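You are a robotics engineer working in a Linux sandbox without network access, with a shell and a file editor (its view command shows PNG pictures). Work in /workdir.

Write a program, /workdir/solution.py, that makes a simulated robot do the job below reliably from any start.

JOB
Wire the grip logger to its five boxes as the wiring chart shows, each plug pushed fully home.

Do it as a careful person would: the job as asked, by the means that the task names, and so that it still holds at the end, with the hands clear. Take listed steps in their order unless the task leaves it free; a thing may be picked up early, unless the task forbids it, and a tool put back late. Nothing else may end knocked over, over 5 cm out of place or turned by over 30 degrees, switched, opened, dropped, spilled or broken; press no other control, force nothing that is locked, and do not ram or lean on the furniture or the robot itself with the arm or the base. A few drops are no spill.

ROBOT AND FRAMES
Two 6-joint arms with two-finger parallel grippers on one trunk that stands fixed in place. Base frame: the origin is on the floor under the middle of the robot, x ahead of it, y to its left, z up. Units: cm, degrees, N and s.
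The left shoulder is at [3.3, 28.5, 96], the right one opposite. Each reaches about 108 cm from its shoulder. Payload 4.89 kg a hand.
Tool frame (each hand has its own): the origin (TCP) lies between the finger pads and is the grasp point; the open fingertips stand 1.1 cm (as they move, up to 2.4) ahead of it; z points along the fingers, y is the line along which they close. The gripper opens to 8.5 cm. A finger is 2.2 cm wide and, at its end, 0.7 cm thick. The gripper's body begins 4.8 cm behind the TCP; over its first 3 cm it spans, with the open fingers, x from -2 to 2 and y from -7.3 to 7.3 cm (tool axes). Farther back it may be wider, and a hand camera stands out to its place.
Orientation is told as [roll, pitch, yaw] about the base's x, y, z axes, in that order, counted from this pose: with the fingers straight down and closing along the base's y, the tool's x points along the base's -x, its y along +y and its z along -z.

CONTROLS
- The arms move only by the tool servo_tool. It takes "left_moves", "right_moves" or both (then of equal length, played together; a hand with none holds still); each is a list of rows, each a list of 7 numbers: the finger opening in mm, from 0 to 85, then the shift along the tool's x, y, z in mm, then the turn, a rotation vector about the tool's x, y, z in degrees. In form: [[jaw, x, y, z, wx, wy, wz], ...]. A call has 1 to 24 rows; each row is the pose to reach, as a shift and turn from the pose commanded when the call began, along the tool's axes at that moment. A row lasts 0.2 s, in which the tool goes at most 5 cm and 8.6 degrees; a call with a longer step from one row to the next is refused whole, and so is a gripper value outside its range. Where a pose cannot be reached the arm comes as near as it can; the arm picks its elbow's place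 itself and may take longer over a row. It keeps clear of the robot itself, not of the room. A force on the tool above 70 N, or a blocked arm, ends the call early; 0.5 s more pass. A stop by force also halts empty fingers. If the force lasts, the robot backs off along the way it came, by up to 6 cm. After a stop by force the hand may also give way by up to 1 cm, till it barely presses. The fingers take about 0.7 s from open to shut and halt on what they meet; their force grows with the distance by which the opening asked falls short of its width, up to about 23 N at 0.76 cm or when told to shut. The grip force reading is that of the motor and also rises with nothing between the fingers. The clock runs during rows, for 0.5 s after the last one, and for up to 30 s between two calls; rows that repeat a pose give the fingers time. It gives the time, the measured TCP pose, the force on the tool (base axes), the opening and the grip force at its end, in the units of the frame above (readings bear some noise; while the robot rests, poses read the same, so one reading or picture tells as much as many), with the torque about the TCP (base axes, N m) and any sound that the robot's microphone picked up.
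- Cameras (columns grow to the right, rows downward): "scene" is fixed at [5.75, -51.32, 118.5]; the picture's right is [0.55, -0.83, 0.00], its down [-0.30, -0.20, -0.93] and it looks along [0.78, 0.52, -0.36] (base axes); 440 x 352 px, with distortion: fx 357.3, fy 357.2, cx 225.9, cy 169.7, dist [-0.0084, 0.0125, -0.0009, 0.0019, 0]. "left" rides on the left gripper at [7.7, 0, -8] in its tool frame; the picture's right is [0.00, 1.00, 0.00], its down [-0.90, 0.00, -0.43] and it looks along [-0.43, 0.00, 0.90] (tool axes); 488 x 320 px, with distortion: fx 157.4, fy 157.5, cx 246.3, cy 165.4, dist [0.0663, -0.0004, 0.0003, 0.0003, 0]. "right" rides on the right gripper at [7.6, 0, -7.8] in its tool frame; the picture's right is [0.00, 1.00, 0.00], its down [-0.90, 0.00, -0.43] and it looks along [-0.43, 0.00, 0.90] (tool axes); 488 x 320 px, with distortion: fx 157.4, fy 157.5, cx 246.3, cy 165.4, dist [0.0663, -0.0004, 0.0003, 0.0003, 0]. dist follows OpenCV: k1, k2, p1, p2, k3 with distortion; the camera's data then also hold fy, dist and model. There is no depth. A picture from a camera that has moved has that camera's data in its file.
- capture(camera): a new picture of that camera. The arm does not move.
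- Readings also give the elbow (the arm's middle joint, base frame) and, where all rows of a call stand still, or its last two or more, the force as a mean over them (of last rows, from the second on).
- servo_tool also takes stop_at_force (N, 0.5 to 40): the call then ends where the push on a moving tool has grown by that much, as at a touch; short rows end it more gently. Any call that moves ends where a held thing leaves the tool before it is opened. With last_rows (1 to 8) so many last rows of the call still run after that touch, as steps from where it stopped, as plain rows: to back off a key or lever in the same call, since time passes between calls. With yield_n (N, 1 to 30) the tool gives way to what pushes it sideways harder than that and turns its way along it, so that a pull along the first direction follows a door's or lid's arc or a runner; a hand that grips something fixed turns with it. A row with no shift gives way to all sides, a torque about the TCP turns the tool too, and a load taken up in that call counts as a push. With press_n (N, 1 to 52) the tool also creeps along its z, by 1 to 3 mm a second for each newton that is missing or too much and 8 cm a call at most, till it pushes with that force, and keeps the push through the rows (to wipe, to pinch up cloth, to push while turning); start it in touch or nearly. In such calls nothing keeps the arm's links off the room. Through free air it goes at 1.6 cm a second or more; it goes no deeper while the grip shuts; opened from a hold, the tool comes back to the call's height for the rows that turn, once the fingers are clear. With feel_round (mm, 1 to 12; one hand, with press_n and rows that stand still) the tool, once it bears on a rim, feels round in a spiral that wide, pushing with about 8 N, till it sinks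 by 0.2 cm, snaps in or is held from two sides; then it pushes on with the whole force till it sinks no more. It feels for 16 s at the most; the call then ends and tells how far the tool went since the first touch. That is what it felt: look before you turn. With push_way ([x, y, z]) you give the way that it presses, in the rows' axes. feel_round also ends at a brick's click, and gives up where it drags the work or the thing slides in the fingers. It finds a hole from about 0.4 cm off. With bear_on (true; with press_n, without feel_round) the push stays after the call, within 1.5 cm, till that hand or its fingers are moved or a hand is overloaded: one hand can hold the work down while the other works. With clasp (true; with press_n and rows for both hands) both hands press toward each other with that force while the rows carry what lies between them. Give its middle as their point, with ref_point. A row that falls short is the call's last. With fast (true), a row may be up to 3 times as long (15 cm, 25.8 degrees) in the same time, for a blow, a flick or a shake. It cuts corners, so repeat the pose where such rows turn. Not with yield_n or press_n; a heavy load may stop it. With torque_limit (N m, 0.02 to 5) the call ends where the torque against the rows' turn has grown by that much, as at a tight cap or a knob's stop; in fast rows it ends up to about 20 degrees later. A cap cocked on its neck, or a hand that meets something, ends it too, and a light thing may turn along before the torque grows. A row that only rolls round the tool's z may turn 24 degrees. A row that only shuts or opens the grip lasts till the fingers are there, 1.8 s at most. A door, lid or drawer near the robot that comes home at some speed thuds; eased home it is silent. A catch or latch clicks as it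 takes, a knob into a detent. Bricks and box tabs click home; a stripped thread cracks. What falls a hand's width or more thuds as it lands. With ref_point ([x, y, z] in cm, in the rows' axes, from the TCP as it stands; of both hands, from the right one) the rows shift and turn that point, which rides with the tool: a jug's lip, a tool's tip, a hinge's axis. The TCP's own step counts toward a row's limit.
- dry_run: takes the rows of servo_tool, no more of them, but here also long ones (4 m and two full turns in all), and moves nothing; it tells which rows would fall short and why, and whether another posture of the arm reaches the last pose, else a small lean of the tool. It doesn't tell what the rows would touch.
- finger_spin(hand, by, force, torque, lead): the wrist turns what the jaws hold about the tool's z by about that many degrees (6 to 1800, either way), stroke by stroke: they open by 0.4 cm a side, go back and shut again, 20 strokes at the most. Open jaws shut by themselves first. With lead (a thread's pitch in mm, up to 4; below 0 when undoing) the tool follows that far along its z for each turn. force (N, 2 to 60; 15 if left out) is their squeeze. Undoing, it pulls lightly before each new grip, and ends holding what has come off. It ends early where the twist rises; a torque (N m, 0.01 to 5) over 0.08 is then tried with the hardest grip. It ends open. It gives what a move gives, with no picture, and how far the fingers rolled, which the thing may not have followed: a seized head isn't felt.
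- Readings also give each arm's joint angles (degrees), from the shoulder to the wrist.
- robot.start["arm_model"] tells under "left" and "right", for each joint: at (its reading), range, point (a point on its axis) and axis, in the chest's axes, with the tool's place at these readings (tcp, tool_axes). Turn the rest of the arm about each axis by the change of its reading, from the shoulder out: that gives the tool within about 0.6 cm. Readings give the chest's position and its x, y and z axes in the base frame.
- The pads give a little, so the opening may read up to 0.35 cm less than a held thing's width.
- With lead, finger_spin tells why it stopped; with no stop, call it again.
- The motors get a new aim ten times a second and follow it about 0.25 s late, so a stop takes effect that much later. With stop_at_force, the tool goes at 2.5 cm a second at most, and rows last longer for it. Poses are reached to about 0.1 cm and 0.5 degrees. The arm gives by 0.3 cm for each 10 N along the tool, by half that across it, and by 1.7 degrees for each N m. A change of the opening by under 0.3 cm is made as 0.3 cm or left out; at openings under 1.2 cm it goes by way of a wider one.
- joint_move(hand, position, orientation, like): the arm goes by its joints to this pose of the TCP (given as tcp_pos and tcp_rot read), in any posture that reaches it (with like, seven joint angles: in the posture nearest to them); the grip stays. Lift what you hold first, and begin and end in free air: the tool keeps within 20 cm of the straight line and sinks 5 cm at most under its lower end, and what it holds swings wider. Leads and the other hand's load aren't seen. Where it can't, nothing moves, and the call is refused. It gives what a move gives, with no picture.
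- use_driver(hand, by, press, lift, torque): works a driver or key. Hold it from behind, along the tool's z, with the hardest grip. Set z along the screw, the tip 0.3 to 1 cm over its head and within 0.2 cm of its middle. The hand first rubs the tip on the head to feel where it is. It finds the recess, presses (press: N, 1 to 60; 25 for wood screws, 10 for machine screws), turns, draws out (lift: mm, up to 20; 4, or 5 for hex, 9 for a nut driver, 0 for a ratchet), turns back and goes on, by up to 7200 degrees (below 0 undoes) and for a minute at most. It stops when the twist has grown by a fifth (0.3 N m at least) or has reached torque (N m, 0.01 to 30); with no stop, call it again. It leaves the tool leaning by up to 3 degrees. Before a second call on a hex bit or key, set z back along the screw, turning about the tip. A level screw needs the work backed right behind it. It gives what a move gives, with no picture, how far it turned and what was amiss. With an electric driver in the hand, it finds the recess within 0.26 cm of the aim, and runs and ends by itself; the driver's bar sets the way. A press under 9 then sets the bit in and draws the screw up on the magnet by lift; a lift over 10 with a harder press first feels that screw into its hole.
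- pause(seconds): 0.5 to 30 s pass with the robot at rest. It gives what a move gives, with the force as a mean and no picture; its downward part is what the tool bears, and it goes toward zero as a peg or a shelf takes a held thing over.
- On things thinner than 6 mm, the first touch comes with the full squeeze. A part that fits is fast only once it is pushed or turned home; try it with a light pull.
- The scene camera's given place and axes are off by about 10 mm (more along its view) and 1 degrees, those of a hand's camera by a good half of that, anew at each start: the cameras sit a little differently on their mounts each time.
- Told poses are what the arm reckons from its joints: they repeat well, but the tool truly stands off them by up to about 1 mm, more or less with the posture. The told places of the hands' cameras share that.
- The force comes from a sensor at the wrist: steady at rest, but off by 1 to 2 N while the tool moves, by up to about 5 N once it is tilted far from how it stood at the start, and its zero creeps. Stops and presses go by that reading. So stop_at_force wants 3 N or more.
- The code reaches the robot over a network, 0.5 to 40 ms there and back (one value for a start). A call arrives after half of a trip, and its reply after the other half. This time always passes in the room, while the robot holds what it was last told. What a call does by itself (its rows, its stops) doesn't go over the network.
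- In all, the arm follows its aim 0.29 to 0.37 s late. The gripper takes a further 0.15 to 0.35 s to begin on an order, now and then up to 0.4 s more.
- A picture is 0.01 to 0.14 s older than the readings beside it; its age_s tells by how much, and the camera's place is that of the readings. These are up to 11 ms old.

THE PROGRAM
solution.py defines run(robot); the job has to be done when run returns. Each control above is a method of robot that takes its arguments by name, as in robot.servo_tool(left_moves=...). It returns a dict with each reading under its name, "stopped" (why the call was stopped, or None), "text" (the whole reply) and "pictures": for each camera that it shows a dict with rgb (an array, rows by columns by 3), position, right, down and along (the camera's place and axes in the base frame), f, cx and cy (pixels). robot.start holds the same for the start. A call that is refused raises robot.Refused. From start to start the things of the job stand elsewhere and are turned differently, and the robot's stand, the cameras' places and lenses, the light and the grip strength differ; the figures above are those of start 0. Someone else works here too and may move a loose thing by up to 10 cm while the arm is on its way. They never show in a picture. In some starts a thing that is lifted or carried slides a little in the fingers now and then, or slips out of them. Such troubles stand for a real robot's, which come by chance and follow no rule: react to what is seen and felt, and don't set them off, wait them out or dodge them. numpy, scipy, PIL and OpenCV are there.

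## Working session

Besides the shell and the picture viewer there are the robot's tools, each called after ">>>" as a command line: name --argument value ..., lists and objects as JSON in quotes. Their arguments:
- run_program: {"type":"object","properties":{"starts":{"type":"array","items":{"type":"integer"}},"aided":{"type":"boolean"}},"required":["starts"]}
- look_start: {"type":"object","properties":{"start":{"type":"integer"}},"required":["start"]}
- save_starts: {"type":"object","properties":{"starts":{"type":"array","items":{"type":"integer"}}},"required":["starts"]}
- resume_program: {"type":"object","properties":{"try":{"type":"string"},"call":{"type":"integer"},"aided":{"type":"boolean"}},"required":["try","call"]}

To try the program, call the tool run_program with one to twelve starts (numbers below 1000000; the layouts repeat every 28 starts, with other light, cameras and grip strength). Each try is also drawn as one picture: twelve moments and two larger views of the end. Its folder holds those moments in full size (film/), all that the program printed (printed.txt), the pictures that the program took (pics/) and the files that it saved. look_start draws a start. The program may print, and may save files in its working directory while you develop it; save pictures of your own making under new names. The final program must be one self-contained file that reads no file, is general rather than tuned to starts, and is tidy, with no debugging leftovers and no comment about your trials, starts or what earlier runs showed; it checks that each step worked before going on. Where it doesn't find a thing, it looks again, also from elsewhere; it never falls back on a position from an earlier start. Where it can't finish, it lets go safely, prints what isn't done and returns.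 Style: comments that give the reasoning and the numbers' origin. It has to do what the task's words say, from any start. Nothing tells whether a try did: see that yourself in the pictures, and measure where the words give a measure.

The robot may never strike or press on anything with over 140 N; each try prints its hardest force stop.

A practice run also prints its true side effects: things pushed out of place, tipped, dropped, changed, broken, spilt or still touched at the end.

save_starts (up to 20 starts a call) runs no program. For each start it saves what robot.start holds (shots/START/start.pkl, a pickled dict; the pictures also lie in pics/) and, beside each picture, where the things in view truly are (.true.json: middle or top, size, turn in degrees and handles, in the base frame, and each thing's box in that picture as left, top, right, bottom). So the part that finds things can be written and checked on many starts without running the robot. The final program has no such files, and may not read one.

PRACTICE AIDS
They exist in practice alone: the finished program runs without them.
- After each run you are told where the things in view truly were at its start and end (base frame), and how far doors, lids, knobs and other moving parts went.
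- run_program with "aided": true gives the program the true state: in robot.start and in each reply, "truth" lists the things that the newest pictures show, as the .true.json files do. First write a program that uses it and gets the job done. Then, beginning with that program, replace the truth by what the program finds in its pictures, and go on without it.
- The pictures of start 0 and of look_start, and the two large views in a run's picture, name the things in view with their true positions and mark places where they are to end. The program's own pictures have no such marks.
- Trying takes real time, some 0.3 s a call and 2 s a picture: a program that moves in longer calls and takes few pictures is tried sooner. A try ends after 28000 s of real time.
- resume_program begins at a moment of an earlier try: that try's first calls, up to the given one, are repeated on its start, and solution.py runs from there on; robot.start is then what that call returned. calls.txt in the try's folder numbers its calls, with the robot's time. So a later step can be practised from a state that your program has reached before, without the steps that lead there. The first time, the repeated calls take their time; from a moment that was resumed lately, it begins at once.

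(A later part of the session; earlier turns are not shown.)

View /workdir/view/a.png

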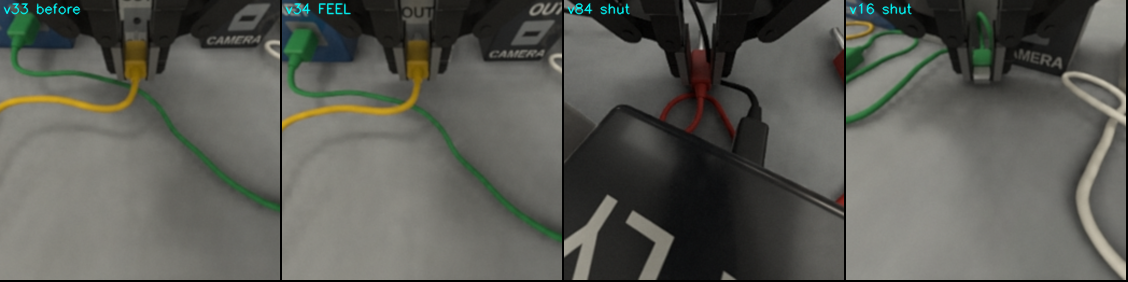

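```bash
cd /workdir; wc -l src/* dev/*.py; cat src/10_head.py src/20_view.py
```

```text
  145 src/10_head.py
  186 src/20_view.py
  262 src/30_plugs.py
  178 src/40_arms.py
  177 src/50_grasps.py
  393 src/60_job.py
   48 dev/base.py
   19 dev/bench.py
   35 dev/bench_rep.py
   11 dev/brief.py
   11 dev/build.py
   21 dev/geo.py
   74 dev/hooks.py
   50 dev/lib.py
   59 dev/mock.py
   14 dev/mont.py
   16 dev/pl.py
    6 dev/show.py
   33 dev/story.py
   27 dev/t1.py
   55 dev/t2.py
   16 dev/t3.py
   16 dev/t4.py
   18 dev/t5.py
   12 dev/t6.py
    6 dev/x_push.py
 1888 total
"""Wire the grip logger to its five boxes.

The hand cameras first survey the row of sockets from several sides, which also shows how each
camera really sits on its mount. Then plug after plug is found on the bench, taken from above
with the camera over its cord, turned towards its socket, pushed home and checked.

Units are cm, degrees and N, in the base frame unless a comment says otherwise.
"""
import functools
import itertools
import math
from dataclasses import dataclass, replace

import cv2
import numpy as np
from scipy import ndimage
from scipy.optimize import least_squares
from scipy.spatial.transform import Rotation

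UP = np.array([0.0, 0.0, 1.0])
HANDS = ("left", "right")


# ------------------------------------------------------------------ the things on the bench
# Sizes were measured in rectified pictures of the hand cameras.

@dataclass(frozen=True)
class Shape:
    """A kind of plug: a box-shaped body with a pin in front, and the hole that takes it."""
    length: float
    width: float
    height: float
    pin: float
    pin_width: float
    pin_height: float
    round: bool

    def rolled(self):
        return replace(self, width=self.height, height=self.width,
                       pin_width=self.pin_height, pin_height=self.pin_width)


JACK = Shape(3.0, 1.5, 1.5, 3.0, 0.64, 0.64, True)
PLUGS = {
    "black": Shape(2.6, 1.3, 1.3, 0.95, 0.55, 0.55, True),
    "red": JACK,
    "yellow": JACK,
    "white": Shape(2.6, 1.7, 1.1, 0.9, 1.2, 0.45, False),
    "green": Shape(2.6, 1.5, 1.3, 1.3, 1.17, 0.8, False),
}
RELIEF = 1.2          # length of the cone between a plug's body and its cord
CORD_RADIUS = 0.23

# The wiring chart: each socket with the lead that it takes, and its place along the row,
# counted to the left from the logger's middle socket.
CHART = (
    ("SUPPLY", "black", 31.5), ("LEFT FINGER", "red", 19.5),
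    ("POWER", "black", 8.8), ("CH A", "red", 4.4), ("CH B", "yellow", 0.0),
    ("VIDEO", "white", -4.4), ("NET", "green", -8.8),
    ("RIGHT FINGER", "yellow", -18.5), ("CAMERA", "white", -28.5), ("NETWORK", "green", -38.5),
)
# Each housing: the socket in the middle of its front, how far behind that socket it begins,
# and its width, depth and height. The last two are the camera box's lens and the room in
# which the chart stands.
HOUSINGS = (
    ("SUPPLY", 0.0, 7.4, 8.4, 7.4), ("LEFT FINGER", 0.0, 7.0, 7.0, 7.2),
    ("CH B", 0.0, 23.0, 9.0, 8.4), ("RIGHT FINGER", 0.0, 7.0, 7.0, 7.2),
    ("CAMERA", 0.0, 6.0, 6.0, 7.4), ("NETWORK", 0.0, 7.0, 8.0, 7.4),
    ("CAMERA", 3.0, 2.8, 3.2, 9.8), ("VIDEO", 11.5, 60.0, 20.0, 30.0),
)
BENCH_Z = 74.0
SOCKET_Z = BENCH_Z + 3.6
ROW_X = 86.5          # where the search for the row's front begins
BENCH_DEPTH = 25.6    # from the row's front to the bench's near edge
BENCH_HALF = 66.0     # the bench reaches at least this far to each side of the logger


def heading(yaw):
    """The level unit vector that points along this yaw."""
    return np.array([math.cos(math.radians(yaw)), math.sin(math.radians(yaw)), 0.0])


def wrap(angle):
    return (angle + 180.0) % 360.0 - 180.0


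def frame(yaw, pitch=0.0):
    """Columns: ahead (raised by pitch), to the left, and up."""
    ahead, left = heading(yaw), heading(yaw + 90.0)
    c, s = math.cos(math.radians(pitch)), math.sin(math.radians(pitch))
    return np.column_stack([c * ahead + s * UP, left, c * UP - s * ahead])


def ramp(value, low, high):
    """0 at low, 1 at high, straight in between."""
    return np.clip((value - low) / (high - low), 0.0, 1.0)


@dataclass(eq=False)
class Socket:
    name: str
    lead: str
    place: np.ndarray     # the middle of the hole's mouth
    side: float           # 1 for the left one of its lead's two sockets, -1 for the right one
    filled: bool = False
    failures: int = 0

    @property
    def shape(self):
        return PLUGS[self.lead]


class Row:
    """The ten sockets and the housings that carry them. All face the same way."""

    def __init__(self, places, yaw=0.0):
        self.yaw = yaw
        self.axes = frame(yaw)
        self.inward = self.axes[:, 0]
        self.sockets = []
        for (name, lead, _), place in zip(CHART, places):
            self.sockets.append(Socket(name, lead, place, -1.0 if any(s.lead == lead for s in self.sockets) else 1.0))
        by_name = {s.name: s.place for s in self.sockets}
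        self.middle = by_name["CH B"]
        self.housings = []    # the lowest and the highest corner of each, in the row's axes
        for name, behind, width, depth, height in HOUSINGS:
            x, y, _ = by_name[name] @ self.axes
            self.housings.append((np.array([x + behind, y - width / 2, BENCH_Z]),
                                  np.array([x + behind + depth, y + width / 2, BENCH_Z + height])))

    def depth(self, points):
        """How far points lie behind the row's front (negative: before it)."""
        return (points - self.middle) @ self.inward

    def clearance(self, points):
        """Distance of each point from the nearest housing or seated plug, with what is under that."""
        blocks = list(self.housings)
        for socket in self.sockets:
            if socket.filled:
                shape, (x, y, z) = socket.shape, socket.place @ self.axes
                blocks.append((np.array([x - shape.length - RELIEF, y - shape.width / 2, BENCH_Z]),
                               np.array([x, y + shape.width / 2, z + shape.height / 2])))
        local = points @ self.axes
        return np.min([np.linalg.norm(np.maximum(np.maximum(low - local, local - high), 0.0), axis=-1)
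                       for low, high in blocks], axis=0)

# ------------------------------------------------------------------ pictures

def fingertip(opening):
    """How far the fingertips stand ahead of the TCP: 1.1 open, 2.4 shut, on a 5.7 cm link."""
    return math.sqrt(5.7 ** 2 - (opening / 2 - 0.57) ** 2) - 3.3


class View:
    """A picture of a hand's camera, with the pose of that hand."""

    def __init__(self, hand, picture, tcp, tool, opening, mount):
        self.hand, self.tcp, self.tool, self.opening = hand, tcp, tool, opening
        self.rgb = np.asarray(picture["rgb"], np.float32)
        self.told_eye = np.array(picture["position"], float)
        told = np.column_stack([picture["right"], picture["down"], picture["along"]])
        self.told_axes = Rotation.from_matrix(told).as_matrix()
        self.focus = np.array([picture["f"], picture.get("fy", picture["f"])])
        self.centre = np.array([picture["cx"], picture["cy"]])
        self.dist = np.array(picture.get("dist", np.zeros(5)), float)
        self.set_mount(mount)

    def set_mount(self, mount):
        """mount: the camera's true shift (cm) and turn (degrees) in its told axes."""
        self.eye = self.told_eye + self.told_axes @ mount[:3]
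        self.axes = self.told_axes @ Rotation.from_rotvec(mount[3:], degrees=True).as_matrix()

    def project(self, points):
        """Pixels of points, by OpenCV's lens model; far outside for points behind the camera."""
        local = (points - self.eye) @ self.axes
        depth = np.maximum(local[..., 2], 1e-3)
        x, y = np.clip(local[..., 0] / depth, -3, 3), np.clip(local[..., 1] / depth, -3, 3)
        k1, k2, p1, p2, k3 = self.dist
        r2 = np.minimum(x * x + y * y, 4.0)
        gain = 1 + r2 * (k1 + r2 * (k2 + r2 * k3))
        u = x * gain + 2 * p1 * x * y + p2 * (r2 + 2 * x * x)
        v = y * gain + 2 * p2 * x * y + p1 * (r2 + 2 * y * y)
        return np.stack([u, v], -1) * self.focus + self.centre

    def sample(self, grid):
        """The colours at a grid of points, and whether the picture shows each of them."""
        pixels = self.project(grid).astype(np.float32)
        rows, columns = self.rgb.shape[:2]
        inside = ((pixels >= 1) & (pixels <= (columns - 2, rows - 2))).all(-1)
        colours = cv2.remap(self.rgb, pixels, None, cv2.INTER_CUBIC, borderMode=cv2.BORDER_REPLICATE)
        return np.maximum(colours, 0.0), inside & ~self.behind_fingers(grid)

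    def behind_fingers(self, points):
        """Whether the gripper may be in the line of sight to each point."""
        eye = (self.eye - self.tcp) @ self.tool
        way = (points - self.eye) @ self.tool
        run = np.maximum(-way[..., 0], 1e-3)

        def crossing(x):
            share = (eye[0] - x) / run
            return np.abs(eye[1] + share * way[..., 1]), eye[2] + share * way[..., 2]

        tip, half = fingertip(self.opening), self.opening / 2
        near_y, near_z = crossing(1.3)
        far_y, far_z = crossing(-1.4)
        past_tips = near_z > tip + 0.25
        between = (far_y < half - 0.15) & (near_z > -4.5)
        # The pad's outer side slopes away for 2.5 cm; above that the links spread quickly.
        above = tip - near_z
        outside = near_y > half + 1.2 + 0.45 * above + 2.2 * np.maximum(above - 2.0, 0.0)
        return ~(past_tips | between | outside)


def plane_grid(origin, across, down, columns, rows, step):
    """Points of a plane, laid out like a picture's pixels."""
    v, u = np.mgrid[0:rows, 0:columns]
    return origin + step * (u[..., None] * across + v[..., None] * down)


# ------------------------------------------------------------------ finding the sockets

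FACE_STEP = 0.08      # cm per sample of a housing's front, a little finer than a pixel there
HOLE_HALF = 13        # samples; the pattern then stays within the 2.4 cm plate round a hole


def hole_pattern(shape):
    """A dark hole, a little wider than its pin, on an even plate."""
    size = 2 * HOLE_HALF + 1
    x, y = (np.mgrid[0:4 * size, 0:4 * size][::-1] - 2 * size + 0.5) * FACE_STEP / 4
    a, b = shape.pin_width / 2 + 0.07, shape.pin_height / 2 + 0.07
    hole = np.hypot(x, y) < a if shape.round else (np.abs(x) < a) & (np.abs(y) < b)
    hole = cv2.resize(hole.astype(np.float32), (size, size), interpolation=cv2.INTER_AREA)
    return 1.0 - cv2.GaussianBlur(hole, (0, 0), 1.3)


def hole_scores(view, middle, yaw, shape, reach_y, reach_z):
    """How like a hole the front looks round a place, so many samples to each side and up and down."""
    across, a, b = heading(yaw - 90.0), reach_y + HOLE_HALF, reach_z + HOLE_HALF
    grid = plane_grid(middle - FACE_STEP * (a * across - b * UP), across, -UP,
                      2 * a + 1, 2 * b + 1, FACE_STEP)
    colours, shown = view.sample(grid)
    grey, pattern = colours.mean(-1), hole_pattern(shape)
    score = cv2.matchTemplate(grey, pattern, cv2.TM_CCOEFF_NORMED)
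    inner = (slice(HOLE_HALF, -HOLE_HALF),) * 2
    whole = cv2.erode(shown.astype(np.uint8), np.ones(pattern.shape, np.uint8))[inner] > 0
    # Grain on an even face may look like a hole too, but is far too faint for one.
    dark = cv2.blur(grey, (5, 5))[inner] < 0.9 * cv2.blur(grey, pattern.shape)[inner]
    return np.where(whole & dark, score, 0.0)


def find_row(views):
    """The row's place, to about a centimetre, from the whole pattern of holes; None if unsure."""
    reach = int(70 / FACE_STEP)
    ys = (reach - np.arange(2 * reach + 1)) * FACE_STEP
    middle = np.array([ROW_X, 0.0, SOCKET_Z])
    profiles = {}
    for shape in set(PLUGS.values()):
        # The uncorrected cameras put a hole up to 1.5 cm too high or low and 0.6 cm aside.
        best = np.max([hole_scores(v, middle, 0.0, shape, reach, 20).max(0) for v in views], axis=0)
        profiles[shape] = ndimage.uniform_filter1d(
            ndimage.maximum_filter1d(ramp(best, 0.7, 0.9), 13), 9)
    votes = sum(np.interp(-(ys + offset), -ys, profiles[PLUGS[lead]], 0.0, 0.0)
                for _, lead, offset in CHART)
    y = ys[votes.argmax()]
    if votes.max() < 5.5 or votes.max() < votes[np.abs(ys - y) > 2.5].max() + 1.0:
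        return None
    return Row([middle + (0.0, y + offset, 0.0) for _, _, offset in CHART])


def see_hole(view, socket, yaw, reach):
    """The pixel of a socket's hole if it shows within so many samples of its expected place."""
    score = hole_scores(view, socket.place, yaw, socket.shape, reach, reach)
    v, u = np.unravel_index(score.argmax(), score.shape)
    if not (0 < u < 2 * reach and 0 < v < 2 * reach) or score[v - 1:v + 2, u - 1:u + 2].min() < 0.6:
        return None
    if score[v, u] < 0.86:    # lettering reaches 0.8, clear holes 0.9 and more
        return None

    def peak(a, b, c):
        return 0.5 * (a - c) / min(a - 2 * b + c, -1e-6)

    right, down = u + peak(*score[v, u - 1:u + 2]) - reach, v + peak(*score[v - 1:v + 2, u]) - reach
    return view.project(socket.place + FACE_STEP * (right * heading(yaw - 90.0) - down * UP))


def adjust(views, row):
    """Fit both camera mounts and all sockets to the holes in the views (bundle adjustment).

    Returns the row, the mounts, and for each hand the number of holes that agree with the fit.
    """
    offsets = np.array([offset for _, _, offset in CHART])
    # Spread of a mount's shift and turn, as the robot's description gives them.
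    mount_spread = np.tile([0.5, 0.5, 0.9, 0.6, 0.6, 0.6], 2)
    pixel_spread = 0.25

    def unpack(values):
        mounts = dict(zip(HANDS, values[:12].reshape(2, 6)))
        x, y, yaw = values[12:15]
        places = (x, y, SOCKET_Z) + offsets[:, None] * heading(yaw + 90.0) + values[15:].reshape(-1, 3)
        for view in views:
            view.set_mount(mounts[view.hand])
        return mounts, places, yaw

    def misses(values):
        places = unpack(values)[1]
        return [views[i].project(places[seen]) - pixels for i, seen, pixels in sightings]

    def residuals(values):
        # A socket is held loosely to the row's pattern, so that a hidden one has a place too.
        return np.concatenate([values[:12] / mount_spread, values[14:15] / 3.0, values[15:] / 0.06]
                              + [miss.ravel() / pixel_spread for miss in misses(values)])

    values = np.concatenate([np.zeros(12), row.middle[:2], np.zeros(1 + 3 * len(CHART))])
    mounts = unpack(values)[0]
    agreeing = dict.fromkeys(HANDS, 0)
    for reach in (20, 8, 5):
        sightings = []
        for i, view in enumerate(views):
            found = {j: see_hole(view, s, row.yaw, reach) for j, s in enumerate(row.sockets)}
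            seen = [j for j in found if found[j] is not None]
            if seen:
                sightings.append((i, seen, np.array([found[j] for j in seen])))
        if not sightings:
            return row, mounts, agreeing
        values = least_squares(residuals, values, loss="soft_l1", f_scale=1.5, max_nfev=40).x
        mounts, places, yaw = unpack(values)
        row = Row(places, yaw)
    for (i, _, _), miss in zip(sightings, misses(values)):
        agreeing[views[i].hand] += int((np.linalg.norm(miss, axis=1) < 0.7).sum())
    return row, mounts, agreeing
```

```bash
cd /workdir; cat src/30_plugs.py src/40_arms.py
```

```text
# ------------------------------------------------------------------ finding the plugs

PLAN_STEP = 0.1
PLAN_Z = BENCH_Z + 0.5    # between the middle of a lying cord and that of a lying plug
TEMPLATE = 36             # cells to each side of a plug's middle
BOX_CORNERS = np.array([[x, y, z] for z in (0.5, -0.5) for x in (-0.5, 0.5) for y in (-0.5, 0.5)])


@dataclass(eq=False)
class Plug:
    lead: str
    centre: np.ndarray    # of the body
    yaw: float            # the way that the pin points
    on_side: bool = False
    match: float = 1.0

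    @property
    def shape(self):
        return PLUGS[self.lead].rolled() if self.on_side else PLUGS[self.lead]

    def parts(self):
        axes = frame(self.yaw)
        return [self.centre + part @ axes.T for part in plug_parts(self.shape)]


def lying_plug(lead, xy, yaw, on_side=False):
    plug = Plug(lead, np.array([xy[0], xy[1], BENCH_Z]), wrap(yaw), on_side)
    plug.centre[2] += plug.shape.height / 2
    return plug


def seated_plug(socket, row, gap=0.0):
    """The plug as it sits in its socket, with a gap between its body and the plate."""
    return Plug(socket.lead, socket.place - (socket.shape.length / 2 + gap) * row.inward, row.yaw)


@functools.cache
def plug_parts(shape):
    """Corners of the body (its top first), the relief, the cord's beginning and the pin."""
    def ring(x, radius):
        return [(x, radius * math.cos(a), radius * math.sin(a)) for a in np.arange(8) * math.pi / 4]

    rear, front = -shape.length / 2, shape.length / 2
    body = BOX_CORNERS * (np.array([shape.length, shape.width, shape.height]) - 0.06)  # round edges
    relief = ring(rear, 0.43) + ring(rear - RELIEF, 0.29)
    cord = ring(rear - RELIEF, CORD_RADIUS) + ring(rear - RELIEF - 0.8, CORD_RADIUS)
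    if shape.round:
        pin = ring(front, shape.pin_width / 2) + ring(front + shape.pin, shape.pin_width / 2)
    else:
        pin = BOX_CORNERS * (shape.pin, shape.pin_width, shape.pin_height) + (front + shape.pin / 2, 0, 0)
    return [np.array(part) for part in (body, relief, cord, pin)]


def outside_by(corners, points):
    """How far 2-D points lie outside the convex hull of the corners (negative: inside)."""
    hull = corners[cv2.convexHull(corners.astype(np.float32), returnPoints=False).ravel()]
    sides = np.roll(hull, -1, axis=0) - hull
    normals = sides[:, ::-1] * (1, -1) / np.maximum(np.linalg.norm(sides, axis=1), 1e-9)[:, None]
    return (points @ normals.T - (hull * normals).sum(1)).max(-1)


def disc(diameter):
    return cv2.getStructuringElement(cv2.MORPH_ELLIPSE, (round(diameter / PLAN_STEP) | 1,) * 2)


def lead_colours(tint):
    """How much of each lead's colour (0 to 1) there is in colours given relative to the bench's.

    Each ramp's middle lies half way between the grey bench and the lead, so that an edge is
    found in the same place in a sharp picture and in a soft one.
    """
    red, green, blue = np.moveaxis(tint, -1, 0)
    light = tint.mean(-1)
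    scale = np.maximum(light, 0.5)
    plain = 1.0 - ramp((tint.max(-1) - tint.min(-1)) / scale, 0.25, 0.45)
    black = ramp(light, 0.82, 0.33) * plain
    # The lamps' sheen makes a black plug's top as light as a shadow, but its edges stay dark.
    sheen = np.minimum(cv2.morphologyEx(black, cv2.MORPH_CLOSE, disc(1.3)), ramp(light, 0.84, 0.72) * plain)
    return {
        "red": ramp((red - 1.8 * green + 0.8 * blue) / scale, 0.15, 0.9) * (red > green),
        "yellow": ramp((green - blue) / scale, 0.15, 0.65) * ramp((red - green) / scale, -0.15, 0.0),
        "green": ramp((green - red) / scale, 0.1, 0.46) * ramp((green - blue) / scale, 0.0, 0.15),
        "black": np.maximum(black, 0.7 * sheen),
        "white": ramp(light, 1.06, 1.3) * plain,
    }


class Plan:
    """A view redrawn on the bench top, with the colour of each lead marked in it."""

    def __init__(self, view, row):
        self.view = view
        self.corner = np.array([row.middle[0] - BENCH_DEPTH, view.eye[1] - 34.0, PLAN_Z])
        self.grid = plane_grid(self.corner, heading(0.0), heading(90.0), 350, 680, PLAN_STEP)
        colours, shown = view.sample(self.grid)
        on_bench = view.eye + (self.grid - view.eye) * (BENCH_Z - view.eye[2]) / (PLAN_Z - view.eye[2])
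        shown &= (row.depth(on_bench) > -BENCH_DEPTH + 0.3) & (np.abs(on_bench[..., 1] - row.middle[1]) < BENCH_HALF)
        housings = [((low + high) / 2 + BOX_CORNERS * (high - low)) @ row.axes.T for low, high in row.housings]
        shown &= ~self.covered_by(housings, 0.3)
        # Flatter than about 25 degrees a plug is a few pixels long and hides what lies behind it.
        self.shown = shown & (self.slant(self.grid[..., :2]) < 2.1)
        self.tint = (colours / self.bench_colours(colours)).astype(np.float32)
        self.colours = {lead: c * self.shown for lead, c in lead_colours(self.tint).items()}
        self.unseated = self.shown & ~self.covered_by(
            [part for socket in row.sockets if socket.filled for part in seated_plug(socket, row).parts()], 0.3)

    def bench_colours(self, colours):
        """The bare bench's colour at each place, so that soft shadows and the cast drop out."""
        usual = np.median(colours[self.shown], axis=0) if self.shown.any() else np.ones(3)
        usual = np.maximum(usual, 1.0)

        def spread(bare, spot, fallback):
            bare = cv2.erode((bare & self.shown).astype(np.float32), disc(spot))
            both = np.dstack([colours * bare[..., None], bare])
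            small = cv2.GaussianBlur(cv2.resize(both, None, fx=0.2, fy=0.2, interpolation=cv2.INTER_AREA), (0, 0), 2.6)
            both = cv2.resize(small, bare.shape[::-1])
            return np.maximum((both[..., :3] + 0.003 * fallback) / (both[..., 3:] + 0.003), 1.0)

        # First from even grey areas that are wider than any plug, then from all that looks like those.
        tint = cv2.GaussianBlur(colours / usual, (0, 0), 1.5)
        light = tint.mean(-1)
        even = cv2.morphologyEx(light, cv2.MORPH_GRADIENT, disc(0.5)) < 0.1 * light
        local = spread(even & (light > 0.55) & (np.ptp(tint, axis=-1) < 0.15), 1.5, usual)
        tint = colours / local
        return spread((np.abs(tint.mean(-1) - 0.95) < 0.17) & (np.ptp(tint, axis=-1) < 0.15), 0.3, local)

    def cast(self, points):
        """Where points appear in the plan (x, y), as seen from the camera."""
        eye = self.view.eye
        return eye[:2] + (points[..., :2] - eye[:2]) * (PLAN_Z - eye[2]) / np.minimum(points[..., 2:] - eye[2], -1.0)

    def cells(self, xy):
        return (xy - self.corner[:2]) / PLAN_STEP

    def covered_by(self, solids, margin):
        """The cells that convex solids, given by their corners, hide from the camera."""
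        mask = np.zeros(self.grid.shape[:2], np.uint8)
        for part in solids:
            cells = np.round(self.cells(self.cast(part))).astype(np.int32)
            cv2.fillConvexPoly(mask, cv2.convexHull(cells), 1)
        return cv2.dilate(mask, disc(2 * margin)) > 0

    def window(self, xy, reach):
        column, line = np.round(self.cells(xy)).astype(int)
        n = int(reach / PLAN_STEP)
        return (slice(max(line - n, 0), max(line + n + 1, 0)),
                slice(max(column - n, 0), max(column + n + 1, 0)))

    def slant(self, xy):
        return np.linalg.norm(xy - self.view.eye[:2], axis=-1) / (self.view.eye[2] - PLAN_Z)

    def shows(self, xy):
        """Whether a plug at this place would be in plain sight."""
        shown = self.unseated[self.window(xy, 1.5)]
        return shown.size > 600 and shown.mean() > 0.9 and self.slant(xy) < 1.0

    def clutter(self, points, plug):
        """How much of any lead, the plug apart, there is at points of the bench; NaN where unseen."""
        # Only the cores of black cords are darker than any shadow.
        leads = [ramp(c, 0.72, 0.85) if lead == "black" else ramp(c, 0.4, 0.7) for lead, c in self.colours.items()]
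        clutter = np.max(leads, axis=0) * ~self.covered_by(plug.parts(), 0.2)
        clutter[~self.shown] = np.nan
        column, line = np.moveaxis(self.cells(points[..., :2]), -1, 0)
        return ndimage.map_coordinates(clutter, [line, column], order=0, cval=np.nan)

    def evidence(self, lead, shown):
        """A lead's colour, with 0.5 wherever another lead or something else is in the way."""
        colour = self.colours[lead]
        others = np.max([c for other, c in self.colours.items() if other not in (lead, "black")], axis=0)
        hidden = np.maximum(cv2.dilate(others, disc(0.3)), ~shown)
        evidence = np.maximum(colour * shown, 0.5 * hidden)
        if lead == "black":
            # Shadows are black too, but have no chrome pin that shines out of them.
            grey = self.tint.min(-1)
            shine = ramp(cv2.morphologyEx(grey, cv2.MORPH_TOPHAT, disc(0.9)), 0.1, 0.45) * ramp(grey, 0.75, 0.95)
            evidence = evidence - 1.5 * shine * shown
        return evidence.astype(np.float32)

    def template(self, plug):
        """Weights round a plug's place that sum its evidence to about 1 where it truly is.

        They ask for a filled body in a bare rim, the tail behind it and none of its colour in front.
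        """
        middle = self.corner[:2] + np.round(self.cells(self.cast(plug.centre))) * PLAN_STEP
        offsets = np.moveaxis(np.mgrid[-TEMPLATE:TEMPLATE + 1, -TEMPLATE:TEMPLATE + 1][::-1], 0, -1)
        points = middle + PLAN_STEP * offsets
        corners = [self.cast(part) for part in plug.parts()]
        body, relief, cord, pin = (outside_by(part, points) for part in corners)
        # The sides of a white plug are as grey as the bench, and its pin may be as white as its top.
        white = plug.lead == "white"
        lit = outside_by(corners[0][:4], points) if white else body
        tail = np.minimum(relief, cord)

        def inside(distance, by=0.0):
            return ramp(distance + by, 0.08, -0.08)

        def outside(distance, by):
            return ramp(distance - by, -0.08, 0.08)

        ahead = (points - self.cast(plug.centre)) @ heading(plug.yaw)[:2] - plug.shape.length / 2
        regions = (
            (1.0, inside(lit)), (0.3, inside(lit) * outside(lit, -0.3)), (0.35, inside(tail) * outside(body, 0.1)),
            (-0.55, outside(body, 0.05) * inside(body, -0.45) * outside(tail, 0.1) * outside(pin, 0.05)),
            (-0.2 * (not white), inside(pin) * outside(body, 0.1)),
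            (-0.2 * white, outside(pin, 0.1) * inside(pin, -0.5) * (ahead > plug.shape.pin)))
        return sum(weight * region / max(region.sum(), 1.0) for weight, region in regions).astype(np.float32)

    def slide(self, plug, evidence, reach):
        """The plug, shifted by up to so many cells to where it fits the evidence best."""
        middle = np.round(self.cells(self.cast(plug.centre)))
        patch = cv2.getRectSubPix(evidence, (2 * (TEMPLATE + reach) + 1,) * 2, tuple(map(float, middle)))
        score = cv2.matchTemplate(patch, self.template(plug), cv2.TM_CCORR)
        weight = np.maximum(score - score.max() + 0.02, 0.0)
        shift = (np.array(ndimage.center_of_mass(weight))[::-1] - reach) * PLAN_STEP
        eye_z = self.view.eye[2]
        shift *= (eye_z - plug.centre[2]) / (eye_z - PLAN_Z)
        return replace(plug, centre=plug.centre + (*shift, 0.0), match=float(score.max()) - 0.55)

    def fit_plug(self, guess, evidence):
        """The plug near a guess that best explains the evidence, either way round, flat or on its side."""
        def best(plugs, reach):
            return max((self.slide(plug, evidence, reach) for plug in plugs), key=lambda p: p.match)

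        def turned(plug, *angles):
            return [replace(plug, yaw=wrap(plug.yaw + angle)) for angle in angles]

        ways = turned(best(turned(guess, *range(0, 360, 18)), 15), 0, 180)
        if guess.lead == "white":
            ways += [lying_plug("white", way.centre, way.yaw, on_side=True) for way in ways]
        plug = max((best(turned(way, -7, 0, 7), 9) for way in ways), key=lambda p: p.match - 0.05 * p.on_side)
        return best(turned(plug, -4, -2, 0, 2, 4), 3)

    def find_plugs(self, lead):
        """The loose plugs of this colour that lie in sight, best match first."""
        evidence = self.evidence(lead, self.unseated)
        # A bar of 2.4 by 1.1 cm fits into any body, but not into cords, which are 0.5 cm thick.
        y, x = np.mgrid[-7:8, -7:8] * 2 * PLAN_STEP
        scores = []
        for c, s, _ in map(heading, range(0, 180, 15)):
            bar = ramp(np.abs(c * x + s * y), 1.3, 1.1) * ramp(np.abs(c * y - s * x), 0.65, 0.45)
            scores.append(cv2.filter2D(evidence[::2, ::2], -1, bar / bar.sum(), borderType=cv2.BORDER_CONSTANT))
        thick, plugs = cv2.GaussianBlur(np.max(scores, axis=0), (0, 0), 1.0), []
        for _ in range(6):
            line, column = np.unravel_index(thick.argmax(), thick.shape)
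            if thick[line, column] < 0.55:
                break
            cv2.circle(thick, (int(column), int(line)), 10, 0.0, -1)
            plugs.append(self.fit_plug(lying_plug(lead, self.grid[2 * line, 2 * column], 0.0), evidence))
        found = []
        for plug in sorted(plugs, key=lambda p: -p.match):
            if plug.match > 0.45 and all(np.linalg.norm(plug.centre - p.centre) > 1.4 for p in found):
                found.append(plug)
        return found

    def gap(self, socket, row):
        """How far the plug in a socket stands out from where it is home; None if none shows there."""
        evidence = self.evidence(socket.lead, self.shown)
        plug = self.slide(seated_plug(socket, row, 1.0), evidence, 18)
        short, aside, _ = (seated_plug(socket, row).centre - plug.centre) @ row.axes
        self.last = plug.match, short, aside  #D
        return short if plug.match > 0.3 and abs(aside) < 0.4 and short > -0.35 else None


# ------------------------------------------------------------------ the arms

# From robot.start["arm_model"]: the foot of the left arm's first axis, the hand's offset from the
# plane of the arm, the link between the wrist's joints, and the TCP's distance from the last one.
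SHOULDER = np.array([6.0, 42.0, 96.0])
ARM_OFFSET, WRIST_LINK, HAND_LENGTH = 13.3, 10.0, 24.2
SPAN_LIMIT = 80.0     # upper arm and forearm measure 81.7, and shouldn't be stretched straight
SPIN_LIMIT = 173.5    # the last joint stops at 175
CAMERA_AT = np.array([7.65, 0.0, -7.9])
ROW_STEP, ROW_TURN = 4.5, 8.2    # a little under what servo_tool allows in a row
ROWS_PER_CALL = 21    # keeps the turn of a call under 180 degrees


@dataclass(frozen=True)
class Pose:
    """A pose of the tool, counted from fingers that point straight down."""
    place: np.ndarray
    yaw: float            # from the camera towards the fingers; not wrapped, as the wrist's turns count
    tilt: float = 0.0     # how far the fingers lean that way
    roll: float = 0.0     # how far they lean to the left of it

    @property
    def angles(self):
        return np.array([self.yaw, self.tilt, self.roll])

    @property
    def axes(self):
        c, s = math.cos(math.radians(self.roll)), math.sin(math.radians(self.roll))
        return frame(self.yaw, self.tilt) @ np.array([[-1.0, 0.0, 0.0], [0.0, c, s], [0.0, s, -c]])

    def moved(self, shift):
        return replace(self, place=self.place + shift)

    def at_height(self, z):
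        return self.moved(UP * (z - self.place[2]))


def camera_pose(eye, yaw, tilt):
    """The pose that puts the hand's camera at a place."""
    pose = Pose(np.array(eye, float), yaw, tilt)
    return pose.moved(-pose.axes @ CAMERA_AT)


def side_of(hand):
    return 1.0 if hand == "left" else -1.0


def posture(hand, pose):
    """The angle of the last joint, not wrapped, and the span from the shoulder to the wrist."""
    axes = pose.axes
    wrist = pose.place - HAND_LENGTH * axes[:, 2] - SHOULDER * (1.0, side_of(hand), 1.0)
    aside = math.asin(min(ARM_OFFSET / math.hypot(*wrist[:2]), 1.0))
    plane = math.degrees(math.atan2(wrist[1], wrist[0]) + side_of(hand) * aside)
    link = np.cross(axes[:, 2], heading(plane + 90.0))
    link /= np.linalg.norm(link)
    end = wrist - WRIST_LINK * link
    spin = math.degrees(math.atan2(-link @ axes[:, 1], -link @ axes[:, 0]))
    rough = pose.yaw - plane
    return rough + wrap(spin - rough), math.hypot(end @ heading(plane), end[2])


def within_spin(hand, pose):
    """The pose, turned back as far as the last joint needs it."""
    for _ in range(2):
        spin = posture(hand, pose)[0]
        pose = replace(pose, yaw=pose.yaw - spin + np.clip(spin, -SPIN_LIMIT, SPIN_LIMIT))
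    return pose


def unwound(hand, pose):
    """The same pose, with its yaw counted the way that the last joint can turn."""
    return replace(pose, yaw=pose.yaw - 360.0 * round(posture(hand, pose)[0] / 360.0))


def in_reach(hand, *poses):
    return all(abs(spin) < SPIN_LIMIT + 0.3 and span < SPAN_LIMIT
               for spin, span in (posture(hand, pose) for pose in poses))


@functools.cache
def gripper_points(opening):
    """Points along the edges of the gripper and its camera, in the tool's axes."""
    tip, half = fingertip(opening), opening / 2
    finger = [(1.1, 0.0, tip), (1.1, half + 0.7, tip), (1.3, half + 1.8, 0.0), (1.7, half + 3.4, -2.0),
              (2.0, 6.8, -4.8), (2.0, 7.3, -7.8)]
    middle = [(1.1, half, tip), (1.7, half, -2.0), (2.0, 0.0, -4.8), (4.0, 0.0, -6.5)]
    camera = [(4.0, 2.1, -9.0), (9.6, 2.1, -7.1), (9.6, 0.0, -7.1), (11.0, 0.0, -10.0), (11.0, 2.1, -10.0)]
    bracket = [(-3.0, 2.0, -7.5), (-6.5, 2.0, -7.5), (-6.5, 0.0, -7.5)]
    mirrored = [[(-x, y, z) for x, y, z in edge] for edge in (finger, middle)]
    points = np.vstack([np.linspace(a, b, 5) for edge in [finger, middle, camera, bracket] + mirrored
                        for a, b in zip(edge, edge[1:])])
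    return np.vstack([points, points * (1.0, -1.0, 1.0)])


class Rig:
    """Moves the hands through poses of the base frame, and takes pictures."""

    def __init__(self, robot):
        self.robot = robot
        self.reading = robot.start
        self.jaws = {hand: min(self.width(hand), 8.5) for hand in HANDS}
        self.mounts = {hand: np.zeros(6) for hand in HANDS}

    def width(self, hand):
        return self.reading[hand + "_width"]

    def force(self, hand):
        return np.array(self.reading[hand + "_contact_force"], float)

    def tool(self, hand):
        """The TCP and the tool's axes as they read."""
        turn = Rotation.from_euler("xyz", self.reading[hand + "_tcp_rot"], degrees=True)
        return np.array(self.reading[hand + "_tcp_pos"], float), turn.as_matrix() * (-1.0, 1.0, -1.0)

    def pose(self, hand):
        roll, pitch, yaw = self.reading[hand + "_tcp_rot"]
        return unwound(hand, Pose(self.tool(hand)[0], yaw, -pitch, roll))

    def look(self, hand):
        picture = self.robot.capture(camera=hand)["pictures"][hand]
        return View(hand, picture, *self.tool(hand), self.width(hand), self.mounts[hand])

    def servo(self, rows, **options):
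        """rows: for each hand, shifts (cm) and turns in its tool's axes. True if nothing stopped them."""
        moves = {hand + "_moves": [[10.0 * self.jaws[hand], *map(float, 10.0 * shift), *map(float, turn)]
                                   for shift, turn in rows[hand]] for hand in rows}
        self.reading = self.robot.servo_tool(**moves, **options)
        return not self.reading["stopped"]

    def steps(self, hand, path, step):
        """Poses, one row apart, from where the hand is along straight lines through the path."""
        poses = [self.pose(hand)]
        for goal in path:
            start = poses[-1]
            shift, turn = goal.place - start.place, goal.angles - start.angles
            # The joint's limit may hold the yaw back on the way, so the rows keep some room for it.
            count = max(math.ceil(np.linalg.norm(shift) / step),
                        math.ceil((np.linalg.norm(turn) + 0.4 * abs(turn[2]) + 1.0) / ROW_TURN))
            poses += [within_spin(hand, Pose(start.place + k * shift, *(start.angles + k * turn)))
                      for k in np.arange(1, count + 1) / count]
        return poses[1:]

    def follow(self, paths, step=ROW_STEP, **options):
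        """Move hands together, each through its poses. True if they arrived."""
        steps = {hand: self.steps(hand, path, step) for hand, path in paths.items()}
        count = max(map(len, steps.values()))
        steps = {hand: poses + poses[-1:] * (count - len(poses)) for hand, poses in steps.items()}
        for first in range(0, count, ROWS_PER_CALL):
            rows = {}
            for hand, poses in steps.items():
                tcp, axes = self.tool(hand)
                if first and not self.is_at(hand, poses[first - 1], 0.45):
                    return False
                rows[hand] = [((pose.place - tcp) @ axes,
                               Rotation.from_matrix(axes.T @ pose.axes).as_rotvec(degrees=True))
                              for pose in poses[first:first + ROWS_PER_CALL]]
            if not self.servo(rows, **options):
                return False
        return all(self.is_at(hand, poses[-1], 0.6) for hand, poses in steps.items())

    def move(self, hand, *path, **options):
        return self.follow({hand: path}, **options)

    def is_at(self, hand, pose, slack):
        return np.linalg.norm(self.tool(hand)[0] - pose.place) < slack

    def nudge(self, hand, shift, count=1, **options):
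        """Shift the hand's aim in so many rows. Unlike move, this adds to a push that is under way."""
        local = shift @ self.tool(hand)[1]
        return self.servo({hand: [(local * k / count, np.zeros(3)) for k in range(1, count + 1)]}, **options)

    def set_jaws(self, hand, opening):
        """Open or shut the fingers where they stand, and tell their width then."""
        self.jaws[hand] = opening
        self.nudge(hand, np.zeros(3), 3)
        return self.width(hand)
```

```bash
cd /workdir; cat src/50_grasps.py
```

```text
# ------------------------------------------------------------------ planning a grasp

TRAVEL_Z = BENCH_Z + 14.0     # of the TCP: the fingertips then clear the highest housing by 1.8 cm
CARRY_Z = BENCH_Z + 9.5       # before the row: clear of seated plugs, yet little cord is lifted
SETBACK = 1.9         # from a body's front to the pads' middle; the gripper's links reach 1.6 ahead
PAD_HALF = 1.1
STANDOFF = 0.8        # between a pin and the plate while the plug comes down before its socket
SIDE_ROOM = 0.55      # between each open finger and the body
# A slight lean keeps the gripper's links off the housing; more of it lengthens the arm's reach.
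TILTS = (6.0, 0.0, 12.0, 18.0, 24.0, -8.0)


@dataclass(eq=False)
class Grasp:
    hand: str
    plug: Plug
    along: float          # the pads' middle, ahead of the body's
    backwards: bool       # the camera is over the pin, which serves only to lay the plug elsewhere
    pose: Pose
    offset: np.ndarray    # from the TCP to the body's middle: ahead, to the left and up
    cost: float

    @property
    def on_body(self):
        return abs(self.along) < self.plug.shape.length / 2 + PAD_HALF

    @property
    def opening(self):
        return PLUGS[self.plug.lead].width + 2 * SIDE_ROOM

    def carrying(self, plug, near_yaw=0.0):
        """The pose, within half a turn of a yaw, that brings the held plug to where the given one is."""
        yaw = near_yaw + wrap(plug.yaw + 180.0 * self.backwards - near_yaw)
        return Pose(plug.centre - frame(yaw) @ self.offset, yaw, self.pose.tilt)

    def before(self, socket, row):
        return self.carrying(seated_plug(socket, row, socket.shape.pin + STANDOFF))

    def serves(self, socket, row):
        """Whether this grasp can put the plug into the socket, turning it the way that the cord likes."""
        return (self.along == pushing_grip(socket.shape) and not self.backwards and not self.plug.on_side
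                and socket.side * self.pose.yaw > -90.0
                and in_reach(self.hand, self.before(socket, row).at_height(CARRY_Z),
                             self.carrying(seated_plug(socket, row, -1.0))))


def pushing_grip(shape):
    return shape.length / 2 - SETBACK


def outward_yaw(yaw, socket):
    """A plug's yaw, counted so that turning it to 0 swings the pin away from the lead's other socket.

    Turned that way, the cord ends as a plain bow. The other way puts a loop or a twist into it.
    """
    return 90.0 * socket.side + wrap(yaw - 90.0 * socket.side)


def has_room(pose, opening, row, margin=0.3):
    """Whether the gripper stays off housings and seated plugs. It comes and goes straight from above."""
    points = np.vstack([gripper_points(opening), gripper_points(0.5)])
    return row.clearance(pose.place + points @ pose.axes.T).min() > margin


def grasps_of(plug, row, along, tip_height=0.25):
    """All ways to pinch the plug from above at that place, with the fingertips so far off the bench."""
    grip = plug.centre + heading(plug.yaw) * along
    for hand, backwards, tilt in itertools.product(HANDS, (False, True), TILTS):
        lean = math.radians(tilt)
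        tip_z = grip[2] - plug.shape.height / 2 + tip_height + PAD_HALF * abs(math.sin(lean))
        wanted = Pose(grip, plug.yaw + 180.0 * backwards, tilt)
        back = (grip[2] - tip_z) / math.cos(lean) - fingertip(plug.shape.width)
        wanted = unwound(hand, wanted.moved(back * wanted.axes[:, 2]))
        # Where the wrist can't turn far enough, the closing pads turn the plug the last degrees.
        pose = within_spin(hand, wanted)
        askew = abs(pose.yaw - wanted.yaw)
        grasp = Grasp(hand, plug, along, backwards, pose, (plug.centre - wanted.place) @ frame(wanted.yaw),
                      0.5 * TILTS.index(tilt) + 0.3 * askew - 0.05 * side_of(hand) * (plug.centre[1] - row.middle[1]))
        if askew < 12.0 and in_reach(hand, pose, pose.at_height(TRAVEL_Z)) and has_room(pose, grasp.opening, row):
            yield grasp


def rectangle(alongs, acrosses):
    """Points 1 mm apart in a plug's axes."""
    return np.array([(x, y, 0.0) for x in np.arange(*alongs, 0.1) for y in np.arange(*acrosses, 0.1)])


class Planner:
    """Finds how to take a plug for a socket, among the cords that the latest plans show."""

    def __init__(self, row, plans, plug, socket, partner):
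        self.row, self.plans, self.plug, self.socket, self.partner = row, plans, plug, socket, partner

    def clutter(self, points):
        clutter = np.full(points.shape[:-1], np.nan)
        for plan in self.plans:
            newer = plan.clutter(points, self.plug)
            clutter = np.where(np.isnan(newer), clutter, newer)
        return np.nan_to_num(clutter, nan=0.1)

    def grips(self):
        """Places along the plug, each with a cost for the cords in the fingers' way and a fingertip height."""
        plug, shape = self.plug, self.plug.shape
        half, side = shape.length / 2, shape.width / 2
        area = rectangle((-6.0, 5.5), (-2.45, 2.5))
        x, y = area[:, 0], np.abs(area[:, 1])
        clutter = self.clutter(plug.centre + area @ frame(plug.yaw).T) * PLAN_STEP ** 2
        grips = [(pushing_grip(shape), 0.0), (0.5, 1.0), (half + 0.2, 2.0), (-half - 0.3, 3.0), (-half - 1.5, 4.0)]
        for along, cost in grips + [(half + 1.4, 3.0)] * (shape is JACK):
            pads = np.abs(x - along) < PAD_HALF + 0.15
            beside = [clutter[pads & (y > 0.45) & (y < side + 0.7) & (way * area[:, 1] > 0)].sum() for way in (1, -1)]
            under = clutter[pads & (y < side + 1.5)].sum()
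            # A cord that lies over the plug ahead of the fingers would be carried off with it.
            ahead = min(clutter[(x > along + PAD_HALF) & (x < half + shape.pin) & (y < side + 0.6)
                                & (way * area[:, 1] > 0.7)].sum() for way in (1, -1))
            # A cord on both sides crosses the plug and would be pinched. One on the bench can be
            # left under the fingertips, if the thing to be taken stands higher than that.
            on_body = abs(along) < half + PAD_HALF
            cost += 45.0 * min(beside) + (2.0 if on_body else 8.0) * under + 25.0 * ahead
            yield along, cost, 0.5 if on_body and under > 0.08 else 0.25 if on_body else 0.12

    def spots(self):
        """Free places to lay the plug, best first, each with its outward yaw."""
        plug, socket, row = self.plug, self.socket, self.row
        now = outward_yaw(plug.yaw, socket)
        places = [plug.centre] + [plug.centre + row.axes @ (-depth - row.depth(plug.centre), aside, 0.0)
                                  for depth in (8.0, 11.0, 14.0, 17.0, 20.0) for aside in range(-24, 25, 3)]
        yaws = [now] + [socket.side * yaw for yaw in (0.0, 45.0, 90.0, 115.0, 140.0)]
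        options = [(place, yaw) for place in places for yaw in yaws if -21.0 < row.depth(place) < -6.5]
        area = rectangle((-3.5, plug.shape.length / 2 + plug.shape.pin), (-2.6, 2.7))[::7]
        clutter = self.clutter(np.array([place + area @ frame(yaw).T for place, yaw in options])).mean(1)
        costs = []
        for (place, yaw), mess in zip(options, clutter):
            shift = place - plug.centre
            # A plug that is moved backwards, or towards its partner, may end up on its own cord.
            cost = 60.0 * mess + 0.1 * np.linalg.norm(shift) + 0.3 * max(-shift @ heading(yaw), 0.0)
            cost += abs(yaw - now) / 60.0 + 0.05 * np.linalg.norm(socket.place - place)
            if self.partner is not None:
                span = np.linalg.norm(place - self.partner)
                cost += 0.2 * max(16.0 - span, 0.0) + 1.0 * max(span - 33.0, 0.0)
            costs.append(cost)
        return [(lying_plug(plug.lead, options[i][0], options[i][1]), options[i][1]) for i in np.argsort(costs)]

    @functools.cache
    def can_be_taken(self, spot):
        """Whether a plug laid here serves the socket, even if its cord swings it back a good way."""
        swung = replace(spot, yaw=spot.yaw + 25.0 * self.socket.side)
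        return all(any(grasp.serves(self.socket, self.row) for grasp in grasps_of(p, self.row, pushing_grip(p.shape)))
                   for p in (spot, swung))

    def resting_pose(self, grasp, hand_yaw, spots):
        """The pose in which a hand that now has this yaw lays the plug on the best spot that it can."""
        now = outward_yaw(hand_yaw + 180.0 * grasp.backwards, self.socket)
        for spot, yaw in spots[:150]:
            pose = grasp.carrying(replace(spot, centre=np.append(spot.centre[:2], self.plug.centre[2])),
                                  hand_yaw + yaw - now)
            if (in_reach(grasp.hand, pose, pose.at_height(TRAVEL_Z)) and has_room(pose, grasp.opening, self.row)
                    and self.can_be_taken(spot)):
                return pose
        return None

    def grasp(self, failed):
        """The best grasp. One that doesn't serve the socket can at least lay the plug where another will."""
        options, spots = [], None
        for along, cost, tip_height in self.grips():
            cost += 7.0 * sum(f.along == along and np.linalg.norm(f.plug.centre - self.plug.centre) < 1.5 for f in failed)
            note_grip(along, cost, tip_height)  #D
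            for grasp in grasps_of(self.plug, self.row, along, tip_height):
                options.append((cost + grasp.cost + 7.0 * (not grasp.serves(self.socket, self.row)), grasp))
        for _, grasp in sorted(options, key=lambda option: option[0]):
            if grasp.serves(self.socket, self.row):
                return grasp
            spots = spots or self.spots()
            if self.resting_pose(grasp, grasp.pose.yaw, spots):
                return grasp
        return None
```

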